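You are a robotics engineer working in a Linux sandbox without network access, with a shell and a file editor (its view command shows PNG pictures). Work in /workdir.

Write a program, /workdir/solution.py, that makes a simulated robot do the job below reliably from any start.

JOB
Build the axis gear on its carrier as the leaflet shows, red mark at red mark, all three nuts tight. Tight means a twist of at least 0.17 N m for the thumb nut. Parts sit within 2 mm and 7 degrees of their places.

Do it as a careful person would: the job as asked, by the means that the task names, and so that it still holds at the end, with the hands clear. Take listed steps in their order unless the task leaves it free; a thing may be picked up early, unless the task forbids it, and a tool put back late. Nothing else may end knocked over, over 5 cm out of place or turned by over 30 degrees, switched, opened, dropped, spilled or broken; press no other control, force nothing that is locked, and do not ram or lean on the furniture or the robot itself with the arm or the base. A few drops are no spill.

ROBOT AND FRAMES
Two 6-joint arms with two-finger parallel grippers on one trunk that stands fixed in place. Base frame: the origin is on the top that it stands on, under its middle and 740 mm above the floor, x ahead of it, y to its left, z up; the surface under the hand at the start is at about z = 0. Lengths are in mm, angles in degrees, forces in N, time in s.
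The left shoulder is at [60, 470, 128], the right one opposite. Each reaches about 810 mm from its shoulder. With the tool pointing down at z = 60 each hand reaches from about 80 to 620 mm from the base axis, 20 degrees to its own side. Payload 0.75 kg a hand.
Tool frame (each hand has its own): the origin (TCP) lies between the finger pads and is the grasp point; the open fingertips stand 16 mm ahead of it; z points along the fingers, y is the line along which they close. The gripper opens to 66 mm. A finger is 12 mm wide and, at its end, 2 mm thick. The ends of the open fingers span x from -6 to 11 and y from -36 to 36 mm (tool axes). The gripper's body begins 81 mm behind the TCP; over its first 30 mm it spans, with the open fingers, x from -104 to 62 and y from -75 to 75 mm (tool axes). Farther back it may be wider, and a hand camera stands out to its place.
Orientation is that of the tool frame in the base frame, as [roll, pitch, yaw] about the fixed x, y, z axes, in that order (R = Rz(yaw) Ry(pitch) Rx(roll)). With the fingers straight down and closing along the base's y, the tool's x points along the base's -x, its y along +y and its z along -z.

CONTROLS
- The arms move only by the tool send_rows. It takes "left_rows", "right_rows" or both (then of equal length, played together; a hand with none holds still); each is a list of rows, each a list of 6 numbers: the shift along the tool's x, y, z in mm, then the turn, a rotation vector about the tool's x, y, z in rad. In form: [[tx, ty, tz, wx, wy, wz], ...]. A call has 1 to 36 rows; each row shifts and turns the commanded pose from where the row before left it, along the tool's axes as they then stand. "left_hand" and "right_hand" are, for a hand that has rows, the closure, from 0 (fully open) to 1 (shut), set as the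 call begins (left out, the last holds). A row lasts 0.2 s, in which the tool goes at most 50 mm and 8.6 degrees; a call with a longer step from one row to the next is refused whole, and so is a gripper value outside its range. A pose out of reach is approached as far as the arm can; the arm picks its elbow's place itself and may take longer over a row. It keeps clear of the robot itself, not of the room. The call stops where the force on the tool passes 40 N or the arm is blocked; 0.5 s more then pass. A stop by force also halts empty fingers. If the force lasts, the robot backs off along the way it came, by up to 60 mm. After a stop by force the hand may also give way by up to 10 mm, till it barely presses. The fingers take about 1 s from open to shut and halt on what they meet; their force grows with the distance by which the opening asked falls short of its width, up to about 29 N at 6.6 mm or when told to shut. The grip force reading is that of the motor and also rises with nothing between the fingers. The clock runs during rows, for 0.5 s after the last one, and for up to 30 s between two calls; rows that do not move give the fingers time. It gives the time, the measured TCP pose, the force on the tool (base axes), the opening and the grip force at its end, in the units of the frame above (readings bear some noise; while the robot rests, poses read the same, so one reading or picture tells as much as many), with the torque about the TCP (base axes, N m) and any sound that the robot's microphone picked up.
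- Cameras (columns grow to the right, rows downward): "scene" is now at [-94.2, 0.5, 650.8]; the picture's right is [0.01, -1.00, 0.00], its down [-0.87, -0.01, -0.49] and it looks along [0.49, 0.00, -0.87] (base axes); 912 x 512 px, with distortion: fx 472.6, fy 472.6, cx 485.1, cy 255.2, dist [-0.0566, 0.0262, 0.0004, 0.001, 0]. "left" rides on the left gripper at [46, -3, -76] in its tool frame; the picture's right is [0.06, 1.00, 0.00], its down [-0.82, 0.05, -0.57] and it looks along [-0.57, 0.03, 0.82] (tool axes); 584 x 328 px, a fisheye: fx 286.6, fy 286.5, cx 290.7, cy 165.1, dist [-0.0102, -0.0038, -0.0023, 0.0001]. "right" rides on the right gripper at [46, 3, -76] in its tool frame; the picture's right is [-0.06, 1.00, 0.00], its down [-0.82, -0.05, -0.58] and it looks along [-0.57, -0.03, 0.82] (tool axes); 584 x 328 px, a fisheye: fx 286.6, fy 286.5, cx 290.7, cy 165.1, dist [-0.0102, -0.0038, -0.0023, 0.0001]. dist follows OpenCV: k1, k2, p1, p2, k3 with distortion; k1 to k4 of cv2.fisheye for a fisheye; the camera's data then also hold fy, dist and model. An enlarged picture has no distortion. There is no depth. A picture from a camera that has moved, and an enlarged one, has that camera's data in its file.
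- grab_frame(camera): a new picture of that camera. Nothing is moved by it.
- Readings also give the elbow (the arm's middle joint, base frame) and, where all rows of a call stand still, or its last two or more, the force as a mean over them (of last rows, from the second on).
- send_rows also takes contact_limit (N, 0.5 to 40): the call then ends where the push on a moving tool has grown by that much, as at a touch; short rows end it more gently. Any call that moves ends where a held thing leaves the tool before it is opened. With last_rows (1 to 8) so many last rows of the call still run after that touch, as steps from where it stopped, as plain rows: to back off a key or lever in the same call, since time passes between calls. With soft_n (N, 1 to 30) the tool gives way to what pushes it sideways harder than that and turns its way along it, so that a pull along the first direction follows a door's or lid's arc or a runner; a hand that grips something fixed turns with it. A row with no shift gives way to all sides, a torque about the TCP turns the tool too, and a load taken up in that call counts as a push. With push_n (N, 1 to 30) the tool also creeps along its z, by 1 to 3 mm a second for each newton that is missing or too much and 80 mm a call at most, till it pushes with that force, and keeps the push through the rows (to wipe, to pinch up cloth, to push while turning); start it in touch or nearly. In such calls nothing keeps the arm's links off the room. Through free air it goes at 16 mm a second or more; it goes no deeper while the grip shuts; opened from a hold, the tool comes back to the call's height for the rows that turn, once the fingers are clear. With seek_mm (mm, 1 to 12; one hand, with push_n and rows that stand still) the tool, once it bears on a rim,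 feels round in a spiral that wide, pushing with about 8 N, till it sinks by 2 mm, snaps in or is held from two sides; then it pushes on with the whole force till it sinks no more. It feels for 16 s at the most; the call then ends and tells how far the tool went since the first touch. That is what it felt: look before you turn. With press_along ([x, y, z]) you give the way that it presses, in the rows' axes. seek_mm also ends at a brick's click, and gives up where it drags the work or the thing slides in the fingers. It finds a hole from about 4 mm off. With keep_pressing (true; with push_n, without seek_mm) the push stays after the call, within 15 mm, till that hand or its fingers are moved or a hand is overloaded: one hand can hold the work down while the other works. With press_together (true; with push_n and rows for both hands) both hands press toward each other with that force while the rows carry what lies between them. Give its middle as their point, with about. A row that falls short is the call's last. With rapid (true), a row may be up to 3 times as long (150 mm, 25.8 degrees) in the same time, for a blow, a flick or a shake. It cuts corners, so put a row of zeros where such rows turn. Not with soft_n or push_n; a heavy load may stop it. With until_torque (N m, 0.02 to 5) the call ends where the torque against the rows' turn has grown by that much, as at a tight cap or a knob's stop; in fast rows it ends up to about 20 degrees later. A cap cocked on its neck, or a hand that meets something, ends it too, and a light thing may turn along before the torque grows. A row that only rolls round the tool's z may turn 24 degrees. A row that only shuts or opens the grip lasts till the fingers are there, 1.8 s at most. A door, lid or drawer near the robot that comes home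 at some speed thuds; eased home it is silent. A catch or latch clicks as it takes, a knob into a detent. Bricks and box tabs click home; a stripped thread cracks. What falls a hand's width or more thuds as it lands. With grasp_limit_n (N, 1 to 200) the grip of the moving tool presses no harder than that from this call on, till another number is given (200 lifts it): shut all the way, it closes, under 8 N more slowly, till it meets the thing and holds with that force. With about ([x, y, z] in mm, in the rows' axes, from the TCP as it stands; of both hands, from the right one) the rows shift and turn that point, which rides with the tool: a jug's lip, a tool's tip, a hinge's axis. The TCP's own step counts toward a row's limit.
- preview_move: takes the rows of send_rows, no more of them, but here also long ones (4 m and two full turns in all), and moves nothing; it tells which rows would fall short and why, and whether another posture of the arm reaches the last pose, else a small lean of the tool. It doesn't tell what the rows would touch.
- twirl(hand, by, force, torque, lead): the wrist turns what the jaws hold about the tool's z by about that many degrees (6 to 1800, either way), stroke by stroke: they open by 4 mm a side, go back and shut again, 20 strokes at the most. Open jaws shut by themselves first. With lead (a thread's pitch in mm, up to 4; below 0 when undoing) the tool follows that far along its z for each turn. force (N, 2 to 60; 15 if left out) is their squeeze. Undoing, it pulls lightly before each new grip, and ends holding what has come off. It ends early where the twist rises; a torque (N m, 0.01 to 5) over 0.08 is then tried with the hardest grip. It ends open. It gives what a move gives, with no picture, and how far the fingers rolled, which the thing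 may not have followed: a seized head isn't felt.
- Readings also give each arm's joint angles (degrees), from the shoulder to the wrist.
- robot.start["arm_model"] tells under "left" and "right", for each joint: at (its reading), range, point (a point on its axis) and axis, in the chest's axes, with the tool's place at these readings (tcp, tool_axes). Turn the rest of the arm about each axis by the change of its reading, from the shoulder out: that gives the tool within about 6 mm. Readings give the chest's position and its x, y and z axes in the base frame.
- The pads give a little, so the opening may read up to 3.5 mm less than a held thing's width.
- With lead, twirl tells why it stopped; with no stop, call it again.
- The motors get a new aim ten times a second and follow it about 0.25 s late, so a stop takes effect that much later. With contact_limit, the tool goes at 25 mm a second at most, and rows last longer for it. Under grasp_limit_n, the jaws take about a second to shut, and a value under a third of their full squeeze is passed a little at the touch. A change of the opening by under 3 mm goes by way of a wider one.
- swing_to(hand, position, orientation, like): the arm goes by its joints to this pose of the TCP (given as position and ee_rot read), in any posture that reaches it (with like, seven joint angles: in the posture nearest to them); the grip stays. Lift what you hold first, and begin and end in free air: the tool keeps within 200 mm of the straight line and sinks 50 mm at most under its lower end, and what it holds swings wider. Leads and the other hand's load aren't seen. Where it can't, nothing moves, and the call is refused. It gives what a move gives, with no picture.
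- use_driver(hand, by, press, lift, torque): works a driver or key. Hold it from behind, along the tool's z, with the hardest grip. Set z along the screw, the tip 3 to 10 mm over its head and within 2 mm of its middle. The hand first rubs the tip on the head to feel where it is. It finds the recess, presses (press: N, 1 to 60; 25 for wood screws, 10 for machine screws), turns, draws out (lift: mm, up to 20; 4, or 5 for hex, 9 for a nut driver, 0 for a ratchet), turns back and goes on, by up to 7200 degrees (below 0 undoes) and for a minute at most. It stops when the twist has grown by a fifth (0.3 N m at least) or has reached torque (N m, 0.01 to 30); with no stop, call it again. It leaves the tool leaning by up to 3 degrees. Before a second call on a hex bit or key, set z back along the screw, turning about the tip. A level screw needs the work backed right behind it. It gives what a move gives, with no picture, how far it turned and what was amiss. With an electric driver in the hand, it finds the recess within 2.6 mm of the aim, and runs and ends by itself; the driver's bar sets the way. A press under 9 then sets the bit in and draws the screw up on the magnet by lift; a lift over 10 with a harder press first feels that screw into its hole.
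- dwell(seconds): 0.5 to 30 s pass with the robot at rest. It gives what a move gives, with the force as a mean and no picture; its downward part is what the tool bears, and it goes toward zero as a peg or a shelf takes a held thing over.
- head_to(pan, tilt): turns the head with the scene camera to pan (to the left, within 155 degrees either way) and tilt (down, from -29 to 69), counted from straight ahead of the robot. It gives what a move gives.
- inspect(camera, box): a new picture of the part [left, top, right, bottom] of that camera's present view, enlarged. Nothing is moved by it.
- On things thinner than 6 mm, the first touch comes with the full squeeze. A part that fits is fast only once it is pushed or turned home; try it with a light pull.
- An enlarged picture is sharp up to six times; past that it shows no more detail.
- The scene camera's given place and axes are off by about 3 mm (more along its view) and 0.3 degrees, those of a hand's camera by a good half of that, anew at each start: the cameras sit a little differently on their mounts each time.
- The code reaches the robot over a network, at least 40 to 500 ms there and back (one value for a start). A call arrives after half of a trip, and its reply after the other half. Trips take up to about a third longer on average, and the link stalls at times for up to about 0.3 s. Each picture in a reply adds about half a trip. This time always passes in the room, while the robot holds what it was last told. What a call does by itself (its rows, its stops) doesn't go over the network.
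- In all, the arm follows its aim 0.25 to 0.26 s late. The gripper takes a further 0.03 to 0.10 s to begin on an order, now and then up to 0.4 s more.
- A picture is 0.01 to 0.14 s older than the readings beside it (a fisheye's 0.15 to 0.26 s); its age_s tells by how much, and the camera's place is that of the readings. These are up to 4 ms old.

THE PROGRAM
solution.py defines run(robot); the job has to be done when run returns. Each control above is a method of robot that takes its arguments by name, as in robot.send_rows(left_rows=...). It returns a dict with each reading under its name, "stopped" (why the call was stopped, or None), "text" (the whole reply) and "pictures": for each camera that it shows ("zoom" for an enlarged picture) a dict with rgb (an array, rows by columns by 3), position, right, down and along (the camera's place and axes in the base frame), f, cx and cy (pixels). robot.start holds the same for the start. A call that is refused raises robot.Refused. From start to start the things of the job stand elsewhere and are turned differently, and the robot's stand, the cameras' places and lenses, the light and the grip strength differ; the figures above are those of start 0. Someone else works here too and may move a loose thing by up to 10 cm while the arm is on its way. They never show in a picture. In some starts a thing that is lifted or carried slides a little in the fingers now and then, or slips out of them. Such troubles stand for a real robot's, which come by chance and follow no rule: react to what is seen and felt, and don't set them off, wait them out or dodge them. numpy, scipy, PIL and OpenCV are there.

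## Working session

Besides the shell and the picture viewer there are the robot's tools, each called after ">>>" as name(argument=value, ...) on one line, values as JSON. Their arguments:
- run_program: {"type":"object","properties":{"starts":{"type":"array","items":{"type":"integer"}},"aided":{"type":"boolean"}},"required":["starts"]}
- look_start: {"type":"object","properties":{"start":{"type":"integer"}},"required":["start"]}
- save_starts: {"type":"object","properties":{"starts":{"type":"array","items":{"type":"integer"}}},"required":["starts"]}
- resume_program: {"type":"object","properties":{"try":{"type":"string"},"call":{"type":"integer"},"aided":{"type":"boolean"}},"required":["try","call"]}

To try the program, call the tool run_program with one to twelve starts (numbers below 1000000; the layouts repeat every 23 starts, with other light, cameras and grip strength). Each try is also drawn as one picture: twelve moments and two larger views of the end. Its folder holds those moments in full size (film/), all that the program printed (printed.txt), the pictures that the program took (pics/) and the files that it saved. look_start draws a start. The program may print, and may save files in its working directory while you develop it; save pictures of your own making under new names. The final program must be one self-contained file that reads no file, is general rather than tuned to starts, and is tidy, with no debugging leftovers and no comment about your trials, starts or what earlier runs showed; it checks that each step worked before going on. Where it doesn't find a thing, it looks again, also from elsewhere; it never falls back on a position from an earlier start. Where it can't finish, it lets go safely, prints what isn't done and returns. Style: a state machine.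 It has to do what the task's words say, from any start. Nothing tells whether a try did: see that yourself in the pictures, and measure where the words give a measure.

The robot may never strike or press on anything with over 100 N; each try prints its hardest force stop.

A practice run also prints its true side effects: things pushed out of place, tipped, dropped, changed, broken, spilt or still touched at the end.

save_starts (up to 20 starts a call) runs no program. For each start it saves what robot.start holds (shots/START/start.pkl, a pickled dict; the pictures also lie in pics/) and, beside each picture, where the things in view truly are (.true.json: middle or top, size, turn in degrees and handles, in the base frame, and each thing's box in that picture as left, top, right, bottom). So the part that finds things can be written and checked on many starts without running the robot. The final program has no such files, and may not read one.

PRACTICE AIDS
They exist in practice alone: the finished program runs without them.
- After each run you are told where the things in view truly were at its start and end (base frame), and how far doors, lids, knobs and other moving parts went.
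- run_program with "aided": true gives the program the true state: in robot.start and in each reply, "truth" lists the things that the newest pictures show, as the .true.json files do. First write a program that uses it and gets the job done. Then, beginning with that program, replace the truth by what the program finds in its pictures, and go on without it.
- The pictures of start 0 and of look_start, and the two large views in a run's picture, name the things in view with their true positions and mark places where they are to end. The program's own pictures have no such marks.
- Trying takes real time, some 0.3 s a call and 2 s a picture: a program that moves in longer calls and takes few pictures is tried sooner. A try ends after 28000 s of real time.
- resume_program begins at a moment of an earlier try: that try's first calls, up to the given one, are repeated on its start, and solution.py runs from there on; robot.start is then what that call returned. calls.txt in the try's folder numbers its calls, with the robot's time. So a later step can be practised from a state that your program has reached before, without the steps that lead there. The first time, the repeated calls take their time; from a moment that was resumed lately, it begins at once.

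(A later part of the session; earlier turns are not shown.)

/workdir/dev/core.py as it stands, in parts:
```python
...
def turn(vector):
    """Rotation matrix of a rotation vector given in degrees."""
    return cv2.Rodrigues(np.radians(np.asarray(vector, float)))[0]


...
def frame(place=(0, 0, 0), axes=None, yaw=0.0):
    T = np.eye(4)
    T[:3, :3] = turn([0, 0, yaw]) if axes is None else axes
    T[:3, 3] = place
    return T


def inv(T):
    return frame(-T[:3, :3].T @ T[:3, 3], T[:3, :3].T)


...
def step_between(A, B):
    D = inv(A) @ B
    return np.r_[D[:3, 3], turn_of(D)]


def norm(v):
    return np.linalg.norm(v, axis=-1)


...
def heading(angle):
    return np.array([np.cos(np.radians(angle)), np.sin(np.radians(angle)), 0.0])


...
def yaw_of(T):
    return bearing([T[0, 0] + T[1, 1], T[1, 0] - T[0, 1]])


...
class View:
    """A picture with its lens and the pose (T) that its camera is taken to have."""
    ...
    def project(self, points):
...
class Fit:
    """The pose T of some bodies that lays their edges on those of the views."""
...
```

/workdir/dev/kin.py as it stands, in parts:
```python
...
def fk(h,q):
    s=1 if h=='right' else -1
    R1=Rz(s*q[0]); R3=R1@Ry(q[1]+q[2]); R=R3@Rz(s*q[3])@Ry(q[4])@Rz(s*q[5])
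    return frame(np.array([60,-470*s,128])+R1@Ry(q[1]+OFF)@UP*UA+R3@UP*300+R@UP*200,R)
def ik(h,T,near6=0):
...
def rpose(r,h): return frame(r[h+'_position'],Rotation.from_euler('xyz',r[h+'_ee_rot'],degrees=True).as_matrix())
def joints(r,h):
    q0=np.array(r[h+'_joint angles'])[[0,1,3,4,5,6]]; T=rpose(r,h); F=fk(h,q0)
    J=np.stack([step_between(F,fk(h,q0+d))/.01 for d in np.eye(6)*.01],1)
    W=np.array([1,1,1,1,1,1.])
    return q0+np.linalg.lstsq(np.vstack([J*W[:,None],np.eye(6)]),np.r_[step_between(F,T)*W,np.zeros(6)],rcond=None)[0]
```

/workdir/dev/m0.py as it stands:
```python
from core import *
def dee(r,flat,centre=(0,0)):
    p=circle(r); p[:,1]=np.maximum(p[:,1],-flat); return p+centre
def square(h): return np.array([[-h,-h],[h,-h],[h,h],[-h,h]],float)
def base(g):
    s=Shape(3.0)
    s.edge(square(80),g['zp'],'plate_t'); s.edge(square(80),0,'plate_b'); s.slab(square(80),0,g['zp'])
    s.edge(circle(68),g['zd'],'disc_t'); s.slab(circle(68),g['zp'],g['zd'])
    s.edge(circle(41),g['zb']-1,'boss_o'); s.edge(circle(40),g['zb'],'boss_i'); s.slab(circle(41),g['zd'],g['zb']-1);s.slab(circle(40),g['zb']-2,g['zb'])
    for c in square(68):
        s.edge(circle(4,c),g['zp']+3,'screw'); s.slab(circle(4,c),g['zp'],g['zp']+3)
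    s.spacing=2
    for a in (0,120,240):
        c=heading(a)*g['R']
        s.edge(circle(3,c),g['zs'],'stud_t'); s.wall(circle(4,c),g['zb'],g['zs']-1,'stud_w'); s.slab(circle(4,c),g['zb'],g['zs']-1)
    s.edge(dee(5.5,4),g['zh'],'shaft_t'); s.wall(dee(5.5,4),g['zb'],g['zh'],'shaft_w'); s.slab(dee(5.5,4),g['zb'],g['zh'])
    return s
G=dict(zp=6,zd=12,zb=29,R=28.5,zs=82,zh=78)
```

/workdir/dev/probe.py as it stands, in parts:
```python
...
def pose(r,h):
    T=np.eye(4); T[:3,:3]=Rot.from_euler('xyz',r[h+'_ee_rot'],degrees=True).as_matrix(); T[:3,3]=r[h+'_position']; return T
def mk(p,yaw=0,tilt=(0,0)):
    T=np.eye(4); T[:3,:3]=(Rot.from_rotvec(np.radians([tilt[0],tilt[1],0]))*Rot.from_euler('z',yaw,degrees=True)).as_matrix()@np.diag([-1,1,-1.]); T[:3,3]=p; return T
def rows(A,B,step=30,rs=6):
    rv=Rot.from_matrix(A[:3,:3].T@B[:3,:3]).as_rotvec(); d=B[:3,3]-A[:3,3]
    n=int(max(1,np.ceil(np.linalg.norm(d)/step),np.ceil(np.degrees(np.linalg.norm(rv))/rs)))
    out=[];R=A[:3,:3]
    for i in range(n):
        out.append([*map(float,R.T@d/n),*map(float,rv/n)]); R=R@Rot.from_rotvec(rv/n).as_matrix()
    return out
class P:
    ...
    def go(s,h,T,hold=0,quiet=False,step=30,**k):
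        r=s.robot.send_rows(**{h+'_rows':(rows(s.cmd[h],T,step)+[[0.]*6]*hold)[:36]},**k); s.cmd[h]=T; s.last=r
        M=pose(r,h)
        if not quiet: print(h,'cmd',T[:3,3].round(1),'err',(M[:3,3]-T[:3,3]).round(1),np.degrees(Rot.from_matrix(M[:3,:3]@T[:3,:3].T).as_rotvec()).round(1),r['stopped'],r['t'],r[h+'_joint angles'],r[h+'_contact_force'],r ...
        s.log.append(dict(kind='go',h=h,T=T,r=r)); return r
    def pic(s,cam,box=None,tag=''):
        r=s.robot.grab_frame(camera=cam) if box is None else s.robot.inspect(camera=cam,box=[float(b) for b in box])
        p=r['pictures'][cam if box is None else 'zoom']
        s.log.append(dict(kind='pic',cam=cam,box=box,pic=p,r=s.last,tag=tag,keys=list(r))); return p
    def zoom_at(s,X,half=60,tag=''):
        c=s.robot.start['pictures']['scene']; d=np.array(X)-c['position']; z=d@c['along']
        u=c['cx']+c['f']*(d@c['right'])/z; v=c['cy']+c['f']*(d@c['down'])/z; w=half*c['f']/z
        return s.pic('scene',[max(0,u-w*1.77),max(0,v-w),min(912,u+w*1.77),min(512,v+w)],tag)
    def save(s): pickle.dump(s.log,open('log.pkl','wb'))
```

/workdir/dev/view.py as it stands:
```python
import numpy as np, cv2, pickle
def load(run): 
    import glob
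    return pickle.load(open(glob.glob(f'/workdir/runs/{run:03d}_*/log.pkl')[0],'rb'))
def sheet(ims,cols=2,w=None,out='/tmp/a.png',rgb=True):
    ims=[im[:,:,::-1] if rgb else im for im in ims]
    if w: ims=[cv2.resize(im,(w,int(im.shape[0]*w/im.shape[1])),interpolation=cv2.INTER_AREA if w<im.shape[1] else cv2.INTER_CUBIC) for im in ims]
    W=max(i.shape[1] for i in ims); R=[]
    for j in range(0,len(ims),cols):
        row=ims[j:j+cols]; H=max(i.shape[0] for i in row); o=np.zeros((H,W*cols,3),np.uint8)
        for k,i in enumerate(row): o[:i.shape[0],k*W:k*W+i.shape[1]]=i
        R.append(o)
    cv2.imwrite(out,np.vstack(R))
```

```bash
cd /workdir; cat >> dev/probe.py <<'EOF'
def path(p,h,Ts,**k):
    out=[];A=p.cmd[h]
    for B in Ts:
        out+=rows(A,B,45,8); A=B
    r=p.robot.send_rows(**{h+'_rows':out},**k); p.cmd[h]=A; p.last=r; p.log.append(dict(kind='go',h=h,T=A,r=r)); return r
EOF
cat > solution.py <<'EOF'
import sys; sys.path.insert(0,'/workdir/dev')
from probe import *
from kin import *
np.set_printoptions(suppress=True,linewidth=200,precision=2)
def run(robot):
    p=P(robot); rng=np.random.default_rng(0)
    p.go('left',mk([250,420,260]),quiet=True)
    h='right'
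    p.go(h,mk([290,-25,150]),hold=2,quiet=True)
    S=np.array([1,2,-2,1.5,1.5,1.5]); band=np.array([.3,.9,.75,.45,.5,.55])
    def trial(name,f,n=8):
        E=[];X=[]
        for i in range(n):
            T=mk(np.array([290,-25,130])+rng.uniform(-6,6,3),rng.uniform(-5,5)); q0=ik(h,T)
            r=path(p,h,f(T,q0)); E.append(joints(r,h)-q0); X.append(np.array(r[h+'_position'])-T[:3,3])
        a=np.radians(q0[0]); X=np.array(X)@np.array([[np.cos(a),-np.sin(a),0],[np.sin(a),np.cos(a),0],[0,0,1]])
        print(name,'\n  q',np.mean(E,0),np.std(E,0),'rtz',X.mean(0),X.std(0))
    def up(T,z): T=T.copy(); T[2,3]+=z; return T
    trial('direct',lambda T,q:[T,T])
    trial('down fast',lambda T,q:[up(T,15)]*2+[up(T,z) for z in (10,5,0,0)])
    trial('down slow',lambda T,q:[up(T,15)]*2+[up(T,z) for z in np.linspace(15,0,11)]+[T])
    trial('joint fast',lambda T,q:[fk(h,q-S)]*2+[fk(h,q-S*z) for z in (.5,0,0)])
    trial('joint mid',lambda T,q:[fk(h,q-S)]*2+[fk(h,q-S*z) for z in (.8,.6,.4,.2,0,0)])
    trial('joint slow',lambda T,q:[fk(h,q-S)]*2+[fk(h,q-S*z) for z in np.linspace(1,0,13)]+[T])
    trial('dither1',lambda T,q:[T]+[fk(h,q+band*S/abs(S)*z*(-1)**i) for i,z in enumerate(np.linspace(2.5,0.5,12))]+[T,T])
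    trial('dither2',lambda T,q:[T]+[fk(h,q+band*S/abs(S)*z*(-1)**(i//2)) for i,z in enumerate(np.linspace(2,0.7,20))]+[T,T])
    trial('dither3',lambda T,q:[T]+[fk(h,q+band*S/abs(S)*z*(-1)**i) for i,z in enumerate(np.linspace(4,0.5,20))]+[T,T])
    p.save()
EOF
```

```text
(no output)
```

>>> run_program(starts=[0])

```text
start 0: the program ran to its end; ended at 232 s after 74 calls; force stops 0; side effects: none; picture: runs/007_start0/film.png
truly, at the start (base frame, mm): pin ring middle [350.0, 157.0, 13.0], turned -92.0 degrees; gold cam middle [409.0, -5.0, 5.0], turned -87.0 degrees; blue disc middle [122.0, 256.0, 5.0], turned -166.0 degrees; black cam middle [471.0, 213.0, 5.0], turned 81.0 degrees; red disc middle [452.0, 343.0, 5.0], turned 131.0 degrees; ring pin middle [191.0, -48.0, 24.0], turned -143.0 degrees; ring pin middle [92.0, -285.0, 24.0], turned -79.0 degrees; ring pin middle [416.0, -45.0, 24.0], turned 2.0 degrees; ring pin middle [412.0, -426.0, 24.0], turned 140.0 degrees; ring pin middle [436.0, 48.0, 24.0], turned -29.0 degrees; ring pin middle [243.0, 87.0, 24.0], turned -102.0 degrees; ring pin middle [184.0, -89.0, 24.0], turned -43.0 degrees; roller sleeve middle [378.0, -181.0, 17.0], turned -111.0 degrees; roller sleeve middle [114.0, 67.0, 17.0], turned -53.0 degrees; roller sleeve middle [159.0, -362.0, 17.0], turned 165.0 degrees; carrier cover middle [451.0, -180.0, 11.0], turned -66.0 degrees
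truly, at the end (base frame, mm): pin ring middle [350.0, 157.0, 13.0], turned -92.0 degrees; gold cam middle [409.0, -5.0, 5.0], turned -87.0 degrees; blue disc middle [122.0, 256.0, 5.0], turned -166.0 degrees; black cam middle [471.0, 213.0, 5.0], turned 81.0 degrees; red disc middle [452.0, 343.0, 5.0], turned 131.0 degrees; ring pin middle [191.0, -48.0, 24.0], turned -143.0 degrees; ring pin middle [92.0, -285.0, 24.0], turned -79.0 degrees; ring pin middle [416.0, -45.0, 24.0], turned 2.0 degrees; ring pin middle [412.0, -426.0, 24.0], turned 140.0 degrees; ring pin middle [436.0, 48.0, 24.0], turned -29.0 degrees; ring pin middle [243.0, 87.0, 24.0], turned -102.0 degrees; ring pin middle [184.0, -89.0, 24.0], turned -43.0 degrees; roller sleeve middle [378.0, -181.0, 17.0], turned -111.0 degrees; roller sleeve middle [114.0, 67.0, 17.0], turned -53.0 degrees; roller sleeve middle [159.0, -362.0, 17.0], turned 165.0 degrees; carrier cover middle [451.0, -180.0, 11.0], turned -66.0 degrees
direct 
  q [ 0.01  0.51 -0.16 -0.39  0.22  0.08] [0.21 0.57 0.45 0.08 0.24 0.37] rtz [-0.12 -1.27 -3.6 ] [1.52 1.66 3.12]
down fast 
  q [ 0.05  0.71 -0.88 -0.44  0.5   0.15] [0.2  0.5  0.24 0.08 0.19 0.33] rtz [ 1.7  -1.06 -1.66] [0.39 1.75 4.05]
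down slow 
  q [-0.03  0.79 -0.73 -0.43  0.32  0.15] [0.15 0.48 0.17 0.05 0.16 0.31] rtz [ 1.71 -1.73 -3.13] [0.25 1.36 3.89]
joint fast 
  q [-0.07 -0.07  0.39 -0.63  0.08 -0.25] [0.07 0.12 0.18 0.12 0.15 0.15] rtz [-1.82 -2.8  -1.42] [0.24 0.63 0.57]
joint mid 
  q [-0.18  0.02  0.2  -0.61  0.13 -0.29] [0.06 0.14 0.2  0.1  0.15 0.16] rtz [-1.22 -3.68 -1.16] [0.34 0.27 0.49]
joint slow 
  q [-0.14 -0.18  0.78 -0.66 -0.28 -0.22] [0.05 0.16 0.32 0.15 0.27 0.08] rtz [-2.22 -3.51 -2.46] [0.51 0.43 1.14]
dither1 
  q [ 0.15  0.69  0.41 -0.58 -0.49  0.24] [0.07 0.19 0.32 0.07 0.16 0.08] rtz [ 0.07 -0.72 -8.13] [1.19 0.57 1.27]
dither2 
  q [ 0.06  0.63  0.6  -0.63 -0.62  0.13] [0.04 0.12 0.26 0.05 0.16 0.09] rtz [-0.26 -1.66 -8.62] [0.72 0.37 0.77]
dither3 
  q [ 0.06  0.32  1.01 -0.54 -0.66  0.15] [0.09 0.12 0.19 0.05 0.12 0.1 ] rtz [-1.73 -1.39 -8.04] [0.85 0.73 0.82]
```

```bash
cd /workdir
cd dev; cat > t4.py <<'EOF'
import json,pickle
from m0 import *
G.update(zp=6,zd=14,zb=31,R=28,zs=81,zh=77)
B=[(base(G),np.eye(4))]
for i in range(25):
    s=pickle.load(open(f'../shots/{i}/start.pkl','rb'))
    t=json.load(open(f'../shots/{i}/pics/000_scene.true.json'))['things']
    v=View(s['pictures']['scene']); pan=s['head pan, tilt'][0]
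    best=max((Fit([v],B,frame([x,np.tan(np.radians(pan))*(x+160),0],yaw=0),[20,20,.1,.1,.1,10],widths=(25,15,8,4,2)) for x in (240,290,340)),key=lambda f:f.share)
    b=best.T[:3,3]
    d=lambda p:(round(np.hypot(p[0]-60,p[1]-470)),round(np.hypot(p[0]-60,p[1]+470)))
    far=[(x['name'][:8],x['centre'][:2],d(x['centre'])) for x in t if min(d(x['centre']))>560 or min(d(x['centre']))<230 or np.hypot(*x['centre'][:2])<120]
    print(i,pan,b[:2].round(),round(yaw_of(best.T)),round(best.share,2),d(b),far)
EOF
python3 t4.py
```

```text
0 0.5 [303. -26.] 0 0.66 (552, 507) [('gold cam', [409.0, -5.0], (589, 581)), ('blue dis', [122.0, 256.0], (223, 729)), ('ring pin', [92.0, -285.0], (756, 188)), ('ring pin', [436.0, 48.0], (565, 640)), ('roller s', [159.0, -362.0], (838, 147))]
1 3.7 [310.  29.] 0 0.25 (507, 558) [('blue dis', [282.0, 463.0], (222, 959)), ('ring pin', [196.0, -337.0], (818, 190))]
2 11.5 [250.  75.] 1 0.67 (438, 577) [('ring pin', [192.0, -314.0], (795, 204)), ('ring pin', [70.0, 3.0], (467, 473)), ('roller s', [397.0, -3.0], (581, 576))]
3 -2.7 [308. -30.] 0 0.26 (558, 505) [('black ca', [598.0, 228.0], (590, 881)), ('roller s', [434.0, 28.0], (579, 623))]
4 7.9 [256.  70.] 0 0.62 (445, 575) [('pin ring', [89.0, 275.0], (197, 746)), ('gold cam', [97.0, -50.0], (521, 422)), ('blue dis', [229.0, 420.0], (176, 906)), ('ring pin', [442.0, 25.0], (586, 625)), ('ring pin', [86.0, 67.0], (404, 538))]
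5 -5.0 [298. -31.] -2 0.23 (555, 500) [('black ca', [103.0, 349.0], (128, 820)), ('ring pin', [454.0, 44.0], (580, 648))]
6 -8.3 [308. -82.] 0 0.7 (605, 460) [('blue dis', [163.0, 286.0], (211, 763)), ('ring pin', [447.0, -31.0], (633, 585)), ('roller s', [132.0, -264.0], (738, 218))]
7 12.7 [257.  68.] 0 0.64 (448, 573) [('blue dis', [213.0, 485.0], (154, 967)), ('ring pin', [80.0, 16.0], (454, 486)), ('ring pin', [91.0, -276.0], (747, 196)), ('ring pin', [82.0, -21.0], (491, 450))]
8 2.4 [307.  23.] 0 0.62 (511, 552) [('blue dis', [227.0, 380.0], (190, 866)), ('ring pin', [144.0, -307.0], (782, 183)), ('ring pin', [187.0, -308.0], (788, 206)), ('roller s', [436.0, -44.0], (637, 568)), ('roller s', [212.0, -390.0], (873, 172))]
9 -2.8 [302. -25.] -3 0.19 (551, 506) [('roller s', [423.0, -36.0], (623, 566))]
10 2.1 [301.  24.] 1 0.23 (507, 550) [('ring pin', [180.0, -317.0], (796, 194)), ('roller s', [477.0, -40.0], (659, 599))]
11 6.8 [306.  36.] 0 0.31 (499, 562) [('gold cam', [496.0, 96.0], (574, 714)), ('blue dis', [173.0, 331.0], (179, 809)), ('ring pin', [90.0, -21.0], (492, 450)), ('ring pin', [481.0, -99.0], (708, 561)), ('ring pin', [126.0, -261.0], (734, 219)), ('ring pin', [58.0, -298.0], (768, 172)), ('roller s', [406.0, 26.0], (563, 605))]
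12 -14.2 [ 304. -127.] -1 0.25 (644, 421) [('blue dis', [165.0, 297.0], (202, 774)), ('roller s', [497.0, -14.0], (652, 632))]
13 -13.6 [ 311. -128.] -1 0.25 (648, 424) [('blue dis', [152.0, 291.0], (201, 767)), ('black ca', [489.0, 27.0], (617, 657))]
14 5.3 [295.  33.] 7 0.17 (496, 555) [('gold cam', [452.0, -10.0], (620, 604)), ('blue dis', [164.0, 307.0], (193, 784)), ('roller s', [209.0, -510.0], (991, 154)), ('carrier ', [114.0, -314.0], (786, 165))]
15 1.7 [308.  21.] 0 0.6 (513, 550) [('ring pin', [72.0, -284.0], (754, 186)), ('roller s', [116.0, -260.0], (732, 217)), ('roller s', [167.0, -348.0], (825, 162))]
16 -0.8 [305.  18.] 0 0.62 (514, 546) [('ring pin', [504.0, -26.0], (666, 628)), ('ring pin', [511.0, 78.0], (598, 710))]
17 6.2 [303.  22.] 0 0.61 (510, 549) [('blue dis', [202.0, 427.0], (148, 908)), ('ring pin', [235.0, -363.0], (851, 205)), ('ring pin', [259.0, -432.0], (924, 203)), ('roller s', [79.0, -34.0], (504, 436))]
18 3.5 [305.  29.] 0 0.27 (505, 556) [('pin ring', [128.0, 268.0], (213, 741)), ('black ca', [103.0, 57.0], (415, 529)), ('roller s', [430.0, 48.0], (561, 637)), ('roller s', [443.0, -12.0], (616, 597))]
19 1.3 [330.  26.] 0 0.22 (519, 565) [('roller s', [85.0, -11.0], (482, 460))]
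20 -2.3 [298. -29.] 0 0.24 (553, 501) [('ring pin', [454.0, -17.0], (626, 600)), ('roller s', [142.0, -338.0], (812, 155))]
21 5.4 [300.  21.] 0 0.52 (509, 546) [('blue dis', [201.0, 441.0], (144, 922)), ('ring pin', [442.0, 35.0], (579, 633))]
22 -9.2 [320. -74.] 0 0.22 (603, 473) [('blue dis', [95.0, 302.0], (172, 773)), ('black ca', [596.0, 197.0], (602, 856)), ('ring pin', [101.0, -259.0], (730, 215)), ('roller s', [136.0, -285.0], (759, 200))]
23 -6.4 [310. -32.] 0 0.68 (561, 505) [('gold cam', [409.0, -5.0], (589, 581)), ('blue dis', [122.0, 256.0], (223, 729)), ('ring pin', [92.0, -285.0], (756, 188)), ('ring pin', [436.0, 48.0], (565, 640)), ('roller s', [159.0, -362.0], (838, 147))]
24 7.4 [301.  69.] 0 0.66 (468, 591) [('blue dis', [282.0, 463.0], (222, 959)), ('ring pin', [196.0, -337.0], (818, 190))]
```

```bash
cd /workdir
cat >> dev/probe.py <<'EOF'
def hand_zoom(p,h,X,rad,tag=''):
    import core,kin
    v=core.View(p.robot.start['pictures'][h]); C=core.inv(pose(p.robot.start,h))@v.T
    v.T=pose(p.last,h)@C
    u=v.project(np.array(X,float)); w=rad*v.focal[0]/np.linalg.norm(X-v.T[:3,3])
    return p.pic(h,[max(0,u[0]-w),max(0,u[1]-w),min(584,u[0]+w),min(328,u[1]+w)],tag)
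EOF
cat > solution.py <<'EOF'
import sys; sys.path.insert(0,'/workdir/dev')
from probe import *
from kin import *
np.set_printoptions(suppress=True,linewidth=200,precision=2)
def run(robot):
    p=P(robot); t0=time.time()
    park={'left':mk([250,420,260]),'right':mk([250,-420,260])}
    for h in park: p.go(h,park[h],quiet=True)
    def look(h,name,X,rad,views):
        X=np.array(X,float)
        for yaw,up,back in views:
            T=mk(X+[0,0,up]-heading(yaw)*back,yaw)
            assert ik(h,T) is not None,(name,yaw)
            A=p.cmd[h].copy(); A[2,3]=max(A[2,3],110); B=T.copy(); B[2,3]=max(B[2,3],110)
            path(p,h,[A,B]); p.go(h,T,hold=1,quiet=True)
            hand_zoom(p,h,X,rad,name)
    look('left','ring',[350,157,15],85,[(0,120,40),(-60,110,10),(-120,110,60),(50,100,60)])
    look('left','black',[471,213,5],24,[(0,50,0),(-70,50,-20),(-140,50,20),(60,50,20)])
    look('left','red',[452,343,5],62,[(0,90,20),(-80,90,0),(-160,90,40),(70,80,40)])
    look('left','pin',[243,87,26],36,[(0,60,10),(-70,60,30),(-140,60,-10),(50,55,50)])
    look('left','gold',[409,-5,5],24,[(-50,85,30),(-20,85,30)])
    p.go('left',mk([300,200,180],0),quiet=True)
    p.go('left',park['left'],quiet=True)
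    look('right','cover',[451,-180,10],52,[(0,80,20),(70,80,0),(140,80,40),(-50,80,30)])
    look('right','sleeve',[378,-181,18],30,[(0,60,20),(80,55,10),(170,55,30),(-70,55,40)])
    look('right','nut',[305,-432,14],32,[(0,55,10),(80,50,-10),(170,50,30),(-70,45,45)])
    p.go('right',mk([290,-230,110],0),quiet=True)
    for c in (0,.25,.5,.75,.9,1):
        p.go('right',p.cmd['right'],hold=5,right_hand=c,quiet=True)
        p.pic('right',tag='fing'); p.pic('right',[182,40,402,260],tag='fingz')
    p.go('right',mk([290,-230,250],0),quiet=True,right_hand=0.5)
    for roll in (90,135,180,225,270,315,360):
        R=turn([0,0,roll-180]); 
        ax=np.array([[0,0,1],[0,-1,0],[1,0,0.]]).T
        T=frame([230,-40,330],turn([0,0,90])@ax@R)
        r=robot.swing_to(hand='right',position=T[:3,3].tolist(),orientation=Rotation.from_matrix(T[:3,:3]).as_euler('xyz',degrees=True).tolist()); p.last=r; print(r['right_joint angles'],r['right_position'])
        p.zoom_at(T[:3,3]-T[:3,2]*55,100,'side')
    p.save(); print(time.time()-t0)
EOF
```

```text
(no output)
```

>>> run_program(starts=[0])

```text
start 0: the program ran to its end; ended at 131 s after 128 calls; force stops 0; side effects: none; picture: runs/008_start0/film.png
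truly, at the start (base frame, mm): pin ring middle [350.0, 157.0, 13.0], turned -92.0 degrees; gold cam middle [409.0, -5.0, 5.0], turned -87.0 degrees; blue disc middle [122.0, 256.0, 5.0], turned -166.0 degrees; black cam middle [471.0, 213.0, 5.0], turned 81.0 degrees; red disc middle [452.0, 343.0, 5.0], turned 131.0 degrees; ring pin middle [191.0, -48.0, 24.0], turned -143.0 degrees; ring pin middle [92.0, -285.0, 24.0], turned -79.0 degrees; ring pin middle [416.0, -45.0, 24.0], turned 2.0 degrees; ring pin middle [412.0, -426.0, 24.0], turned 140.0 degrees; ring pin middle [436.0, 48.0, 24.0], turned -29.0 degrees; ring pin middle [243.0, 87.0, 24.0], turned -102.0 degrees; ring pin middle [184.0, -89.0, 24.0], turned -43.0 degrees; roller sleeve middle [378.0, -181.0, 17.0], turned -111.0 degrees; roller sleeve middle [114.0, 67.0, 17.0], turned -53.0 degrees; roller sleeve middle [159.0, -362.0, 17.0], turned 165.0 degrees; carrier cover middle [451.0, -180.0, 11.0], turned -66.0 degrees
truly, at the end (base frame, mm): pin ring middle [350.0, 157.0, 13.0], turned -92.0 degrees; gold cam middle [409.0, -5.0, 5.0], turned -87.0 degrees; blue disc middle [122.0, 256.0, 5.0], turned -166.0 degrees; black cam middle [471.0, 213.0, 5.0], turned 81.0 degrees; red disc middle [452.0, 343.0, 5.0], turned 131.0 degrees; ring pin middle [191.0, -48.0, 24.0], turned -143.0 degrees; ring pin middle [92.0, -285.0, 24.0], turned -79.0 degrees; ring pin middle [416.0, -45.0, 24.0], turned 2.0 degrees; ring pin middle [412.0, -426.0, 24.0], turned 140.0 degrees; ring pin middle [436.0, 48.0, 24.0], turned -29.0 degrees; ring pin middle [243.0, 87.0, 24.0], turned -102.0 degrees; ring pin middle [184.0, -89.0, 24.0], turned -43.0 degrees; roller sleeve middle [378.0, -181.0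, 17.0], turned -111.0 degrees; roller sleeve middle [114.0, 67.0, 17.0], turned -53.0 degrees; roller sleeve middle [159.0, -362.0, 17.0], turned 165.0 degrees; carrier cover middle [451.0, -180.0, 11.0], turned -66.0 degrees
[53.2, -9.0, 0.0, 120.6, 114.6, 41.2, -32.4] [233.7, -37.5, 319.0]
[53.3, -9.2, 0.0, 120.8, 115.2, 41.0, 12.2] [233.7, -37.9, 319.4]
<frozen runpy>:88: UserWarning: Gimbal lock detected. Setting third angle to zero since it is not possible to uniquely determine all angles.
[53.5, -9.2, 0.0, 120.9, 115.1, 40.7, 57.2] [233.3, -37.8, 318.5]
[53.5, -9.2, 0.0, 120.9, 115.0, 40.9, 102.2] [233.0, -37.9, 318.6]
[53.5, -9.3, 0.0, 120.9, 115.3, 40.9, 146.8] [233.1, -37.9, 319.0]
[53.5, -9.3, 0.0, 121.0, 114.6, 40.8, -166.7] [232.1, -38.2, 317.8]
[53.5, -9.3, 0.0, 121.0, 114.4, 40.7, -122.0] [232.1, -38.3, 317.1]
175.01206183433533
```

```bash
cd /workdir/dev; python3 -c "
from view import *
L=load(8); P=[l for l in L if l['kind']=='pic']
g=lambda t:[p['pic']['rgb'] for p in P if p['tag']==t]
sheet([g('ring')[0],g('ring')[2],g('black')[0],g('black')[2],g('red')[0],g('red')[2],g('pin')[0],g('pin')[3],g('gold')[0],g('cover')[0],g('cover')[2],g('sleeve')[0],g('sleeve')[3],g('nut')[0],g('nut')[3],g('nut')[2]],4,w=460)
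gam=lambda im:((im/255.)**.55*255).astype(np.uint8)
sheet([gam(i) for i in g('side')[:4]],2,out='/tmp/b.png')
"
```

```text
(no output)
```

View /tmp/a.png

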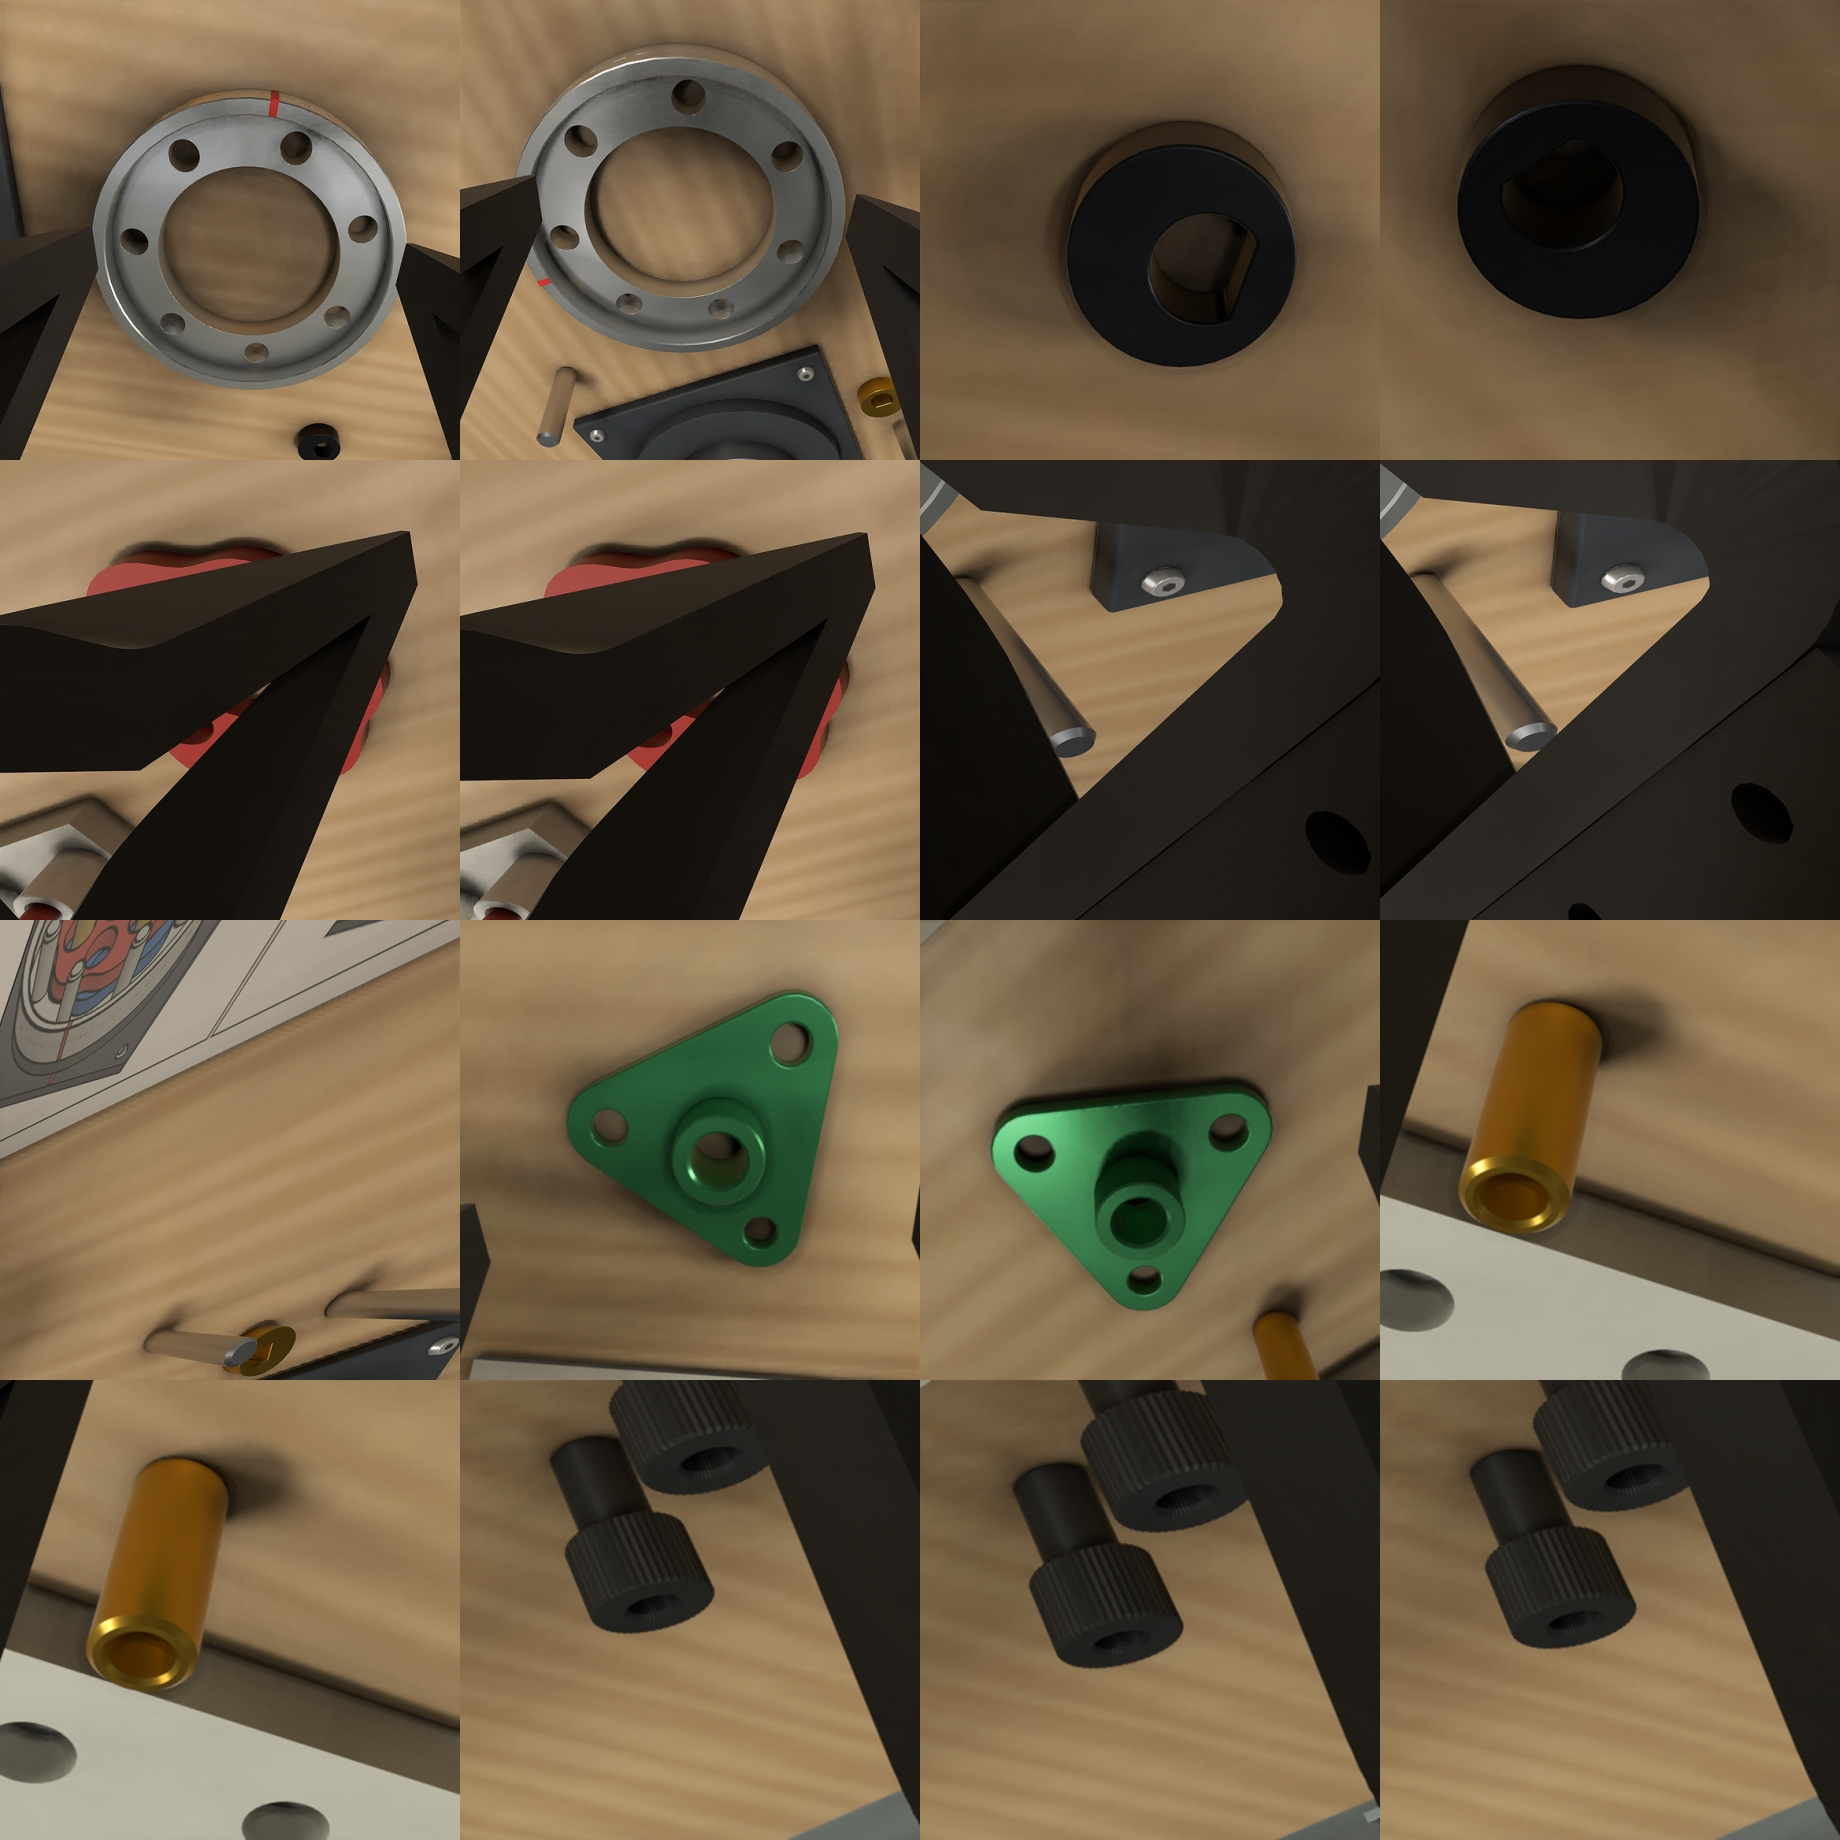

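View /tmp/b.png

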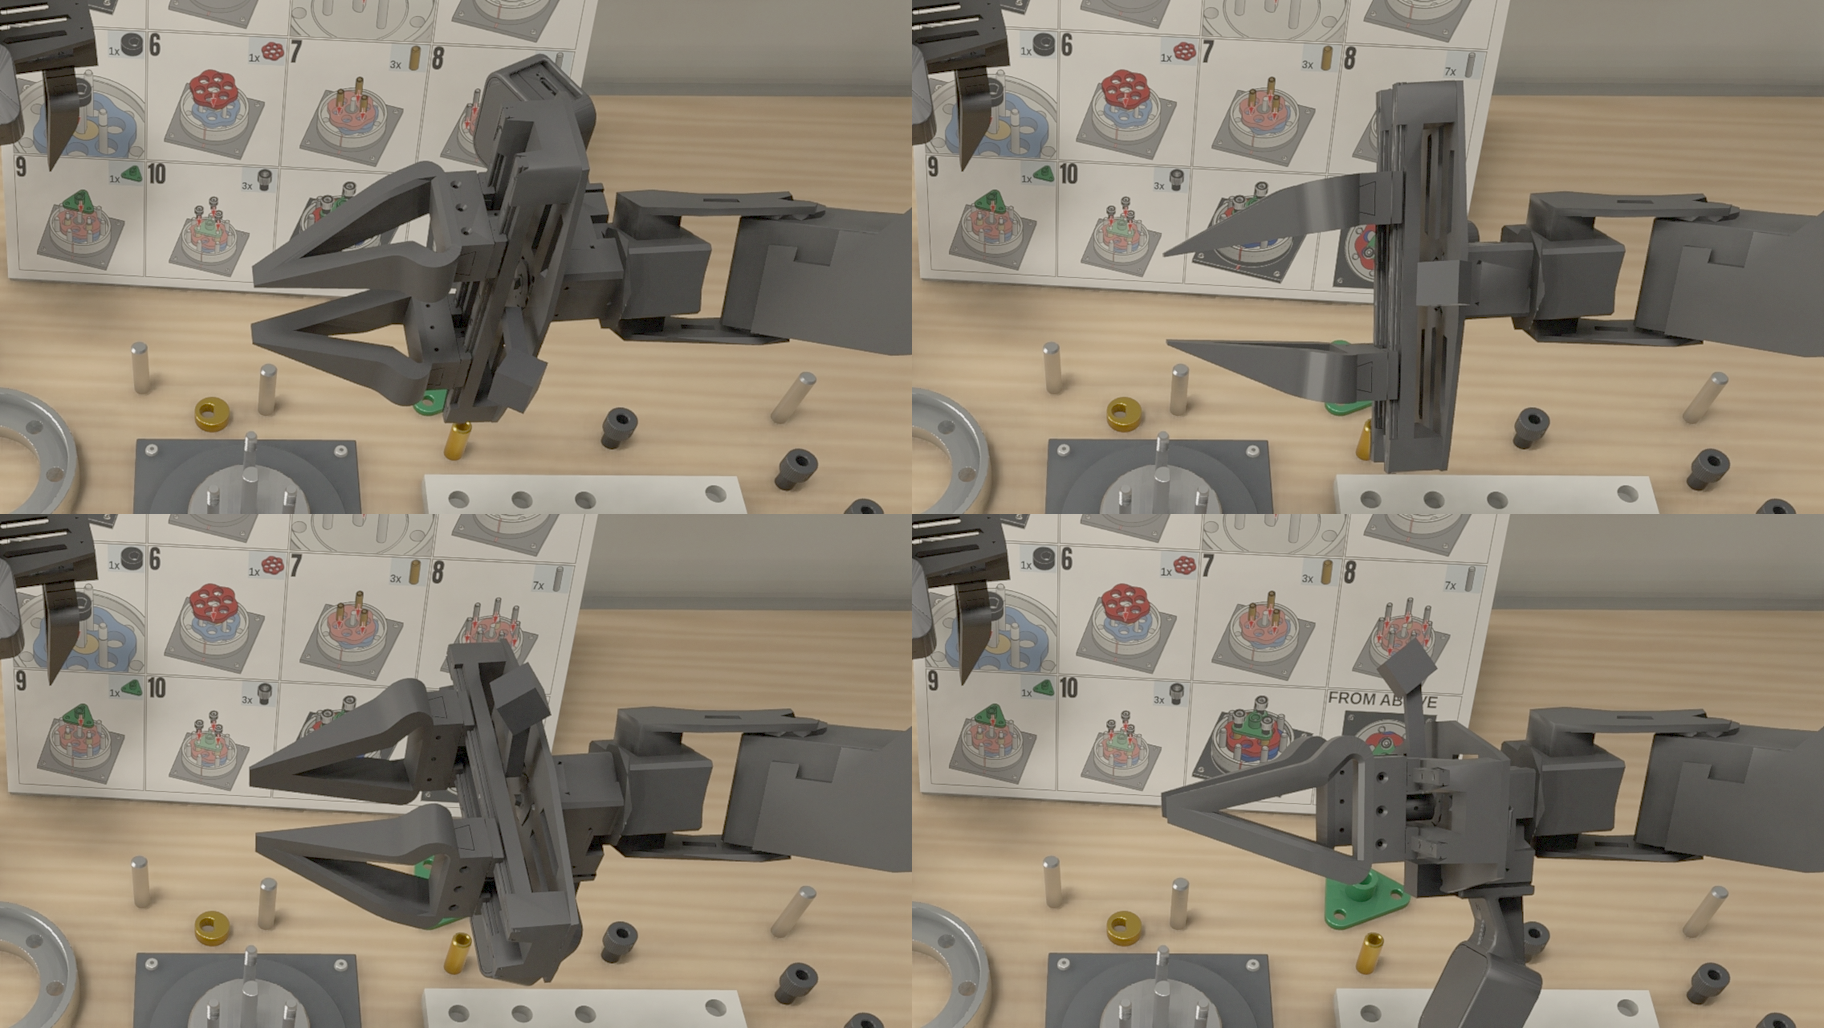

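```bash
cd /workdir/dev; python3 -c "
from view import *; from kin import *
np.set_printoptions(suppress=True,precision=1)
L=load(8)
for l in L:
    if l['kind']=='go':
        e=step_between(l['T'],rpose(l['r'],l['h']))
        if np.abs(e).max()>14: print(l['h'],e,l['r'][l['h']+'_joint angles'],l['r']['text'].split('\n')[0][:200],[x for x in l['r']['text'].split('\n') if 'short' in x], l['r']['stopped']); break
P=[l for l in L if l['kind']=='pic']
g=lambda t:[p['pic']['rgb'] for p in P if p['tag']==t]
gam=lambda im:((im/255.)**.55*255).astype(np.uint8)
print([p['r']['right_grip_width'] for p in P if p['tag']=='fingz'], [p['pic']['f'] for p in P if p['tag']=='fingz'])
sheet([gam(i) for i in g('fingz')],3)
"
```

```text
left [-21.5  -4.7   8.1  -0.8  -0.3 -93.5] [31.7, 29.0, 0.0, 72.5, 0.4, 79.1, -175.0] t: 37.4 ['left hand out of reach, approached as far as the arm can: row 12 (row 12: joint 6 at its end (1 is at the shoulder); short by 1.0 mm and 7.0 degrees)'] None
[65.8, 50.1, 33.0, 17.1, 5.9, 0.1] [669.6, 669.6, 669.6, 669.6, 669.6, 669.6]
```

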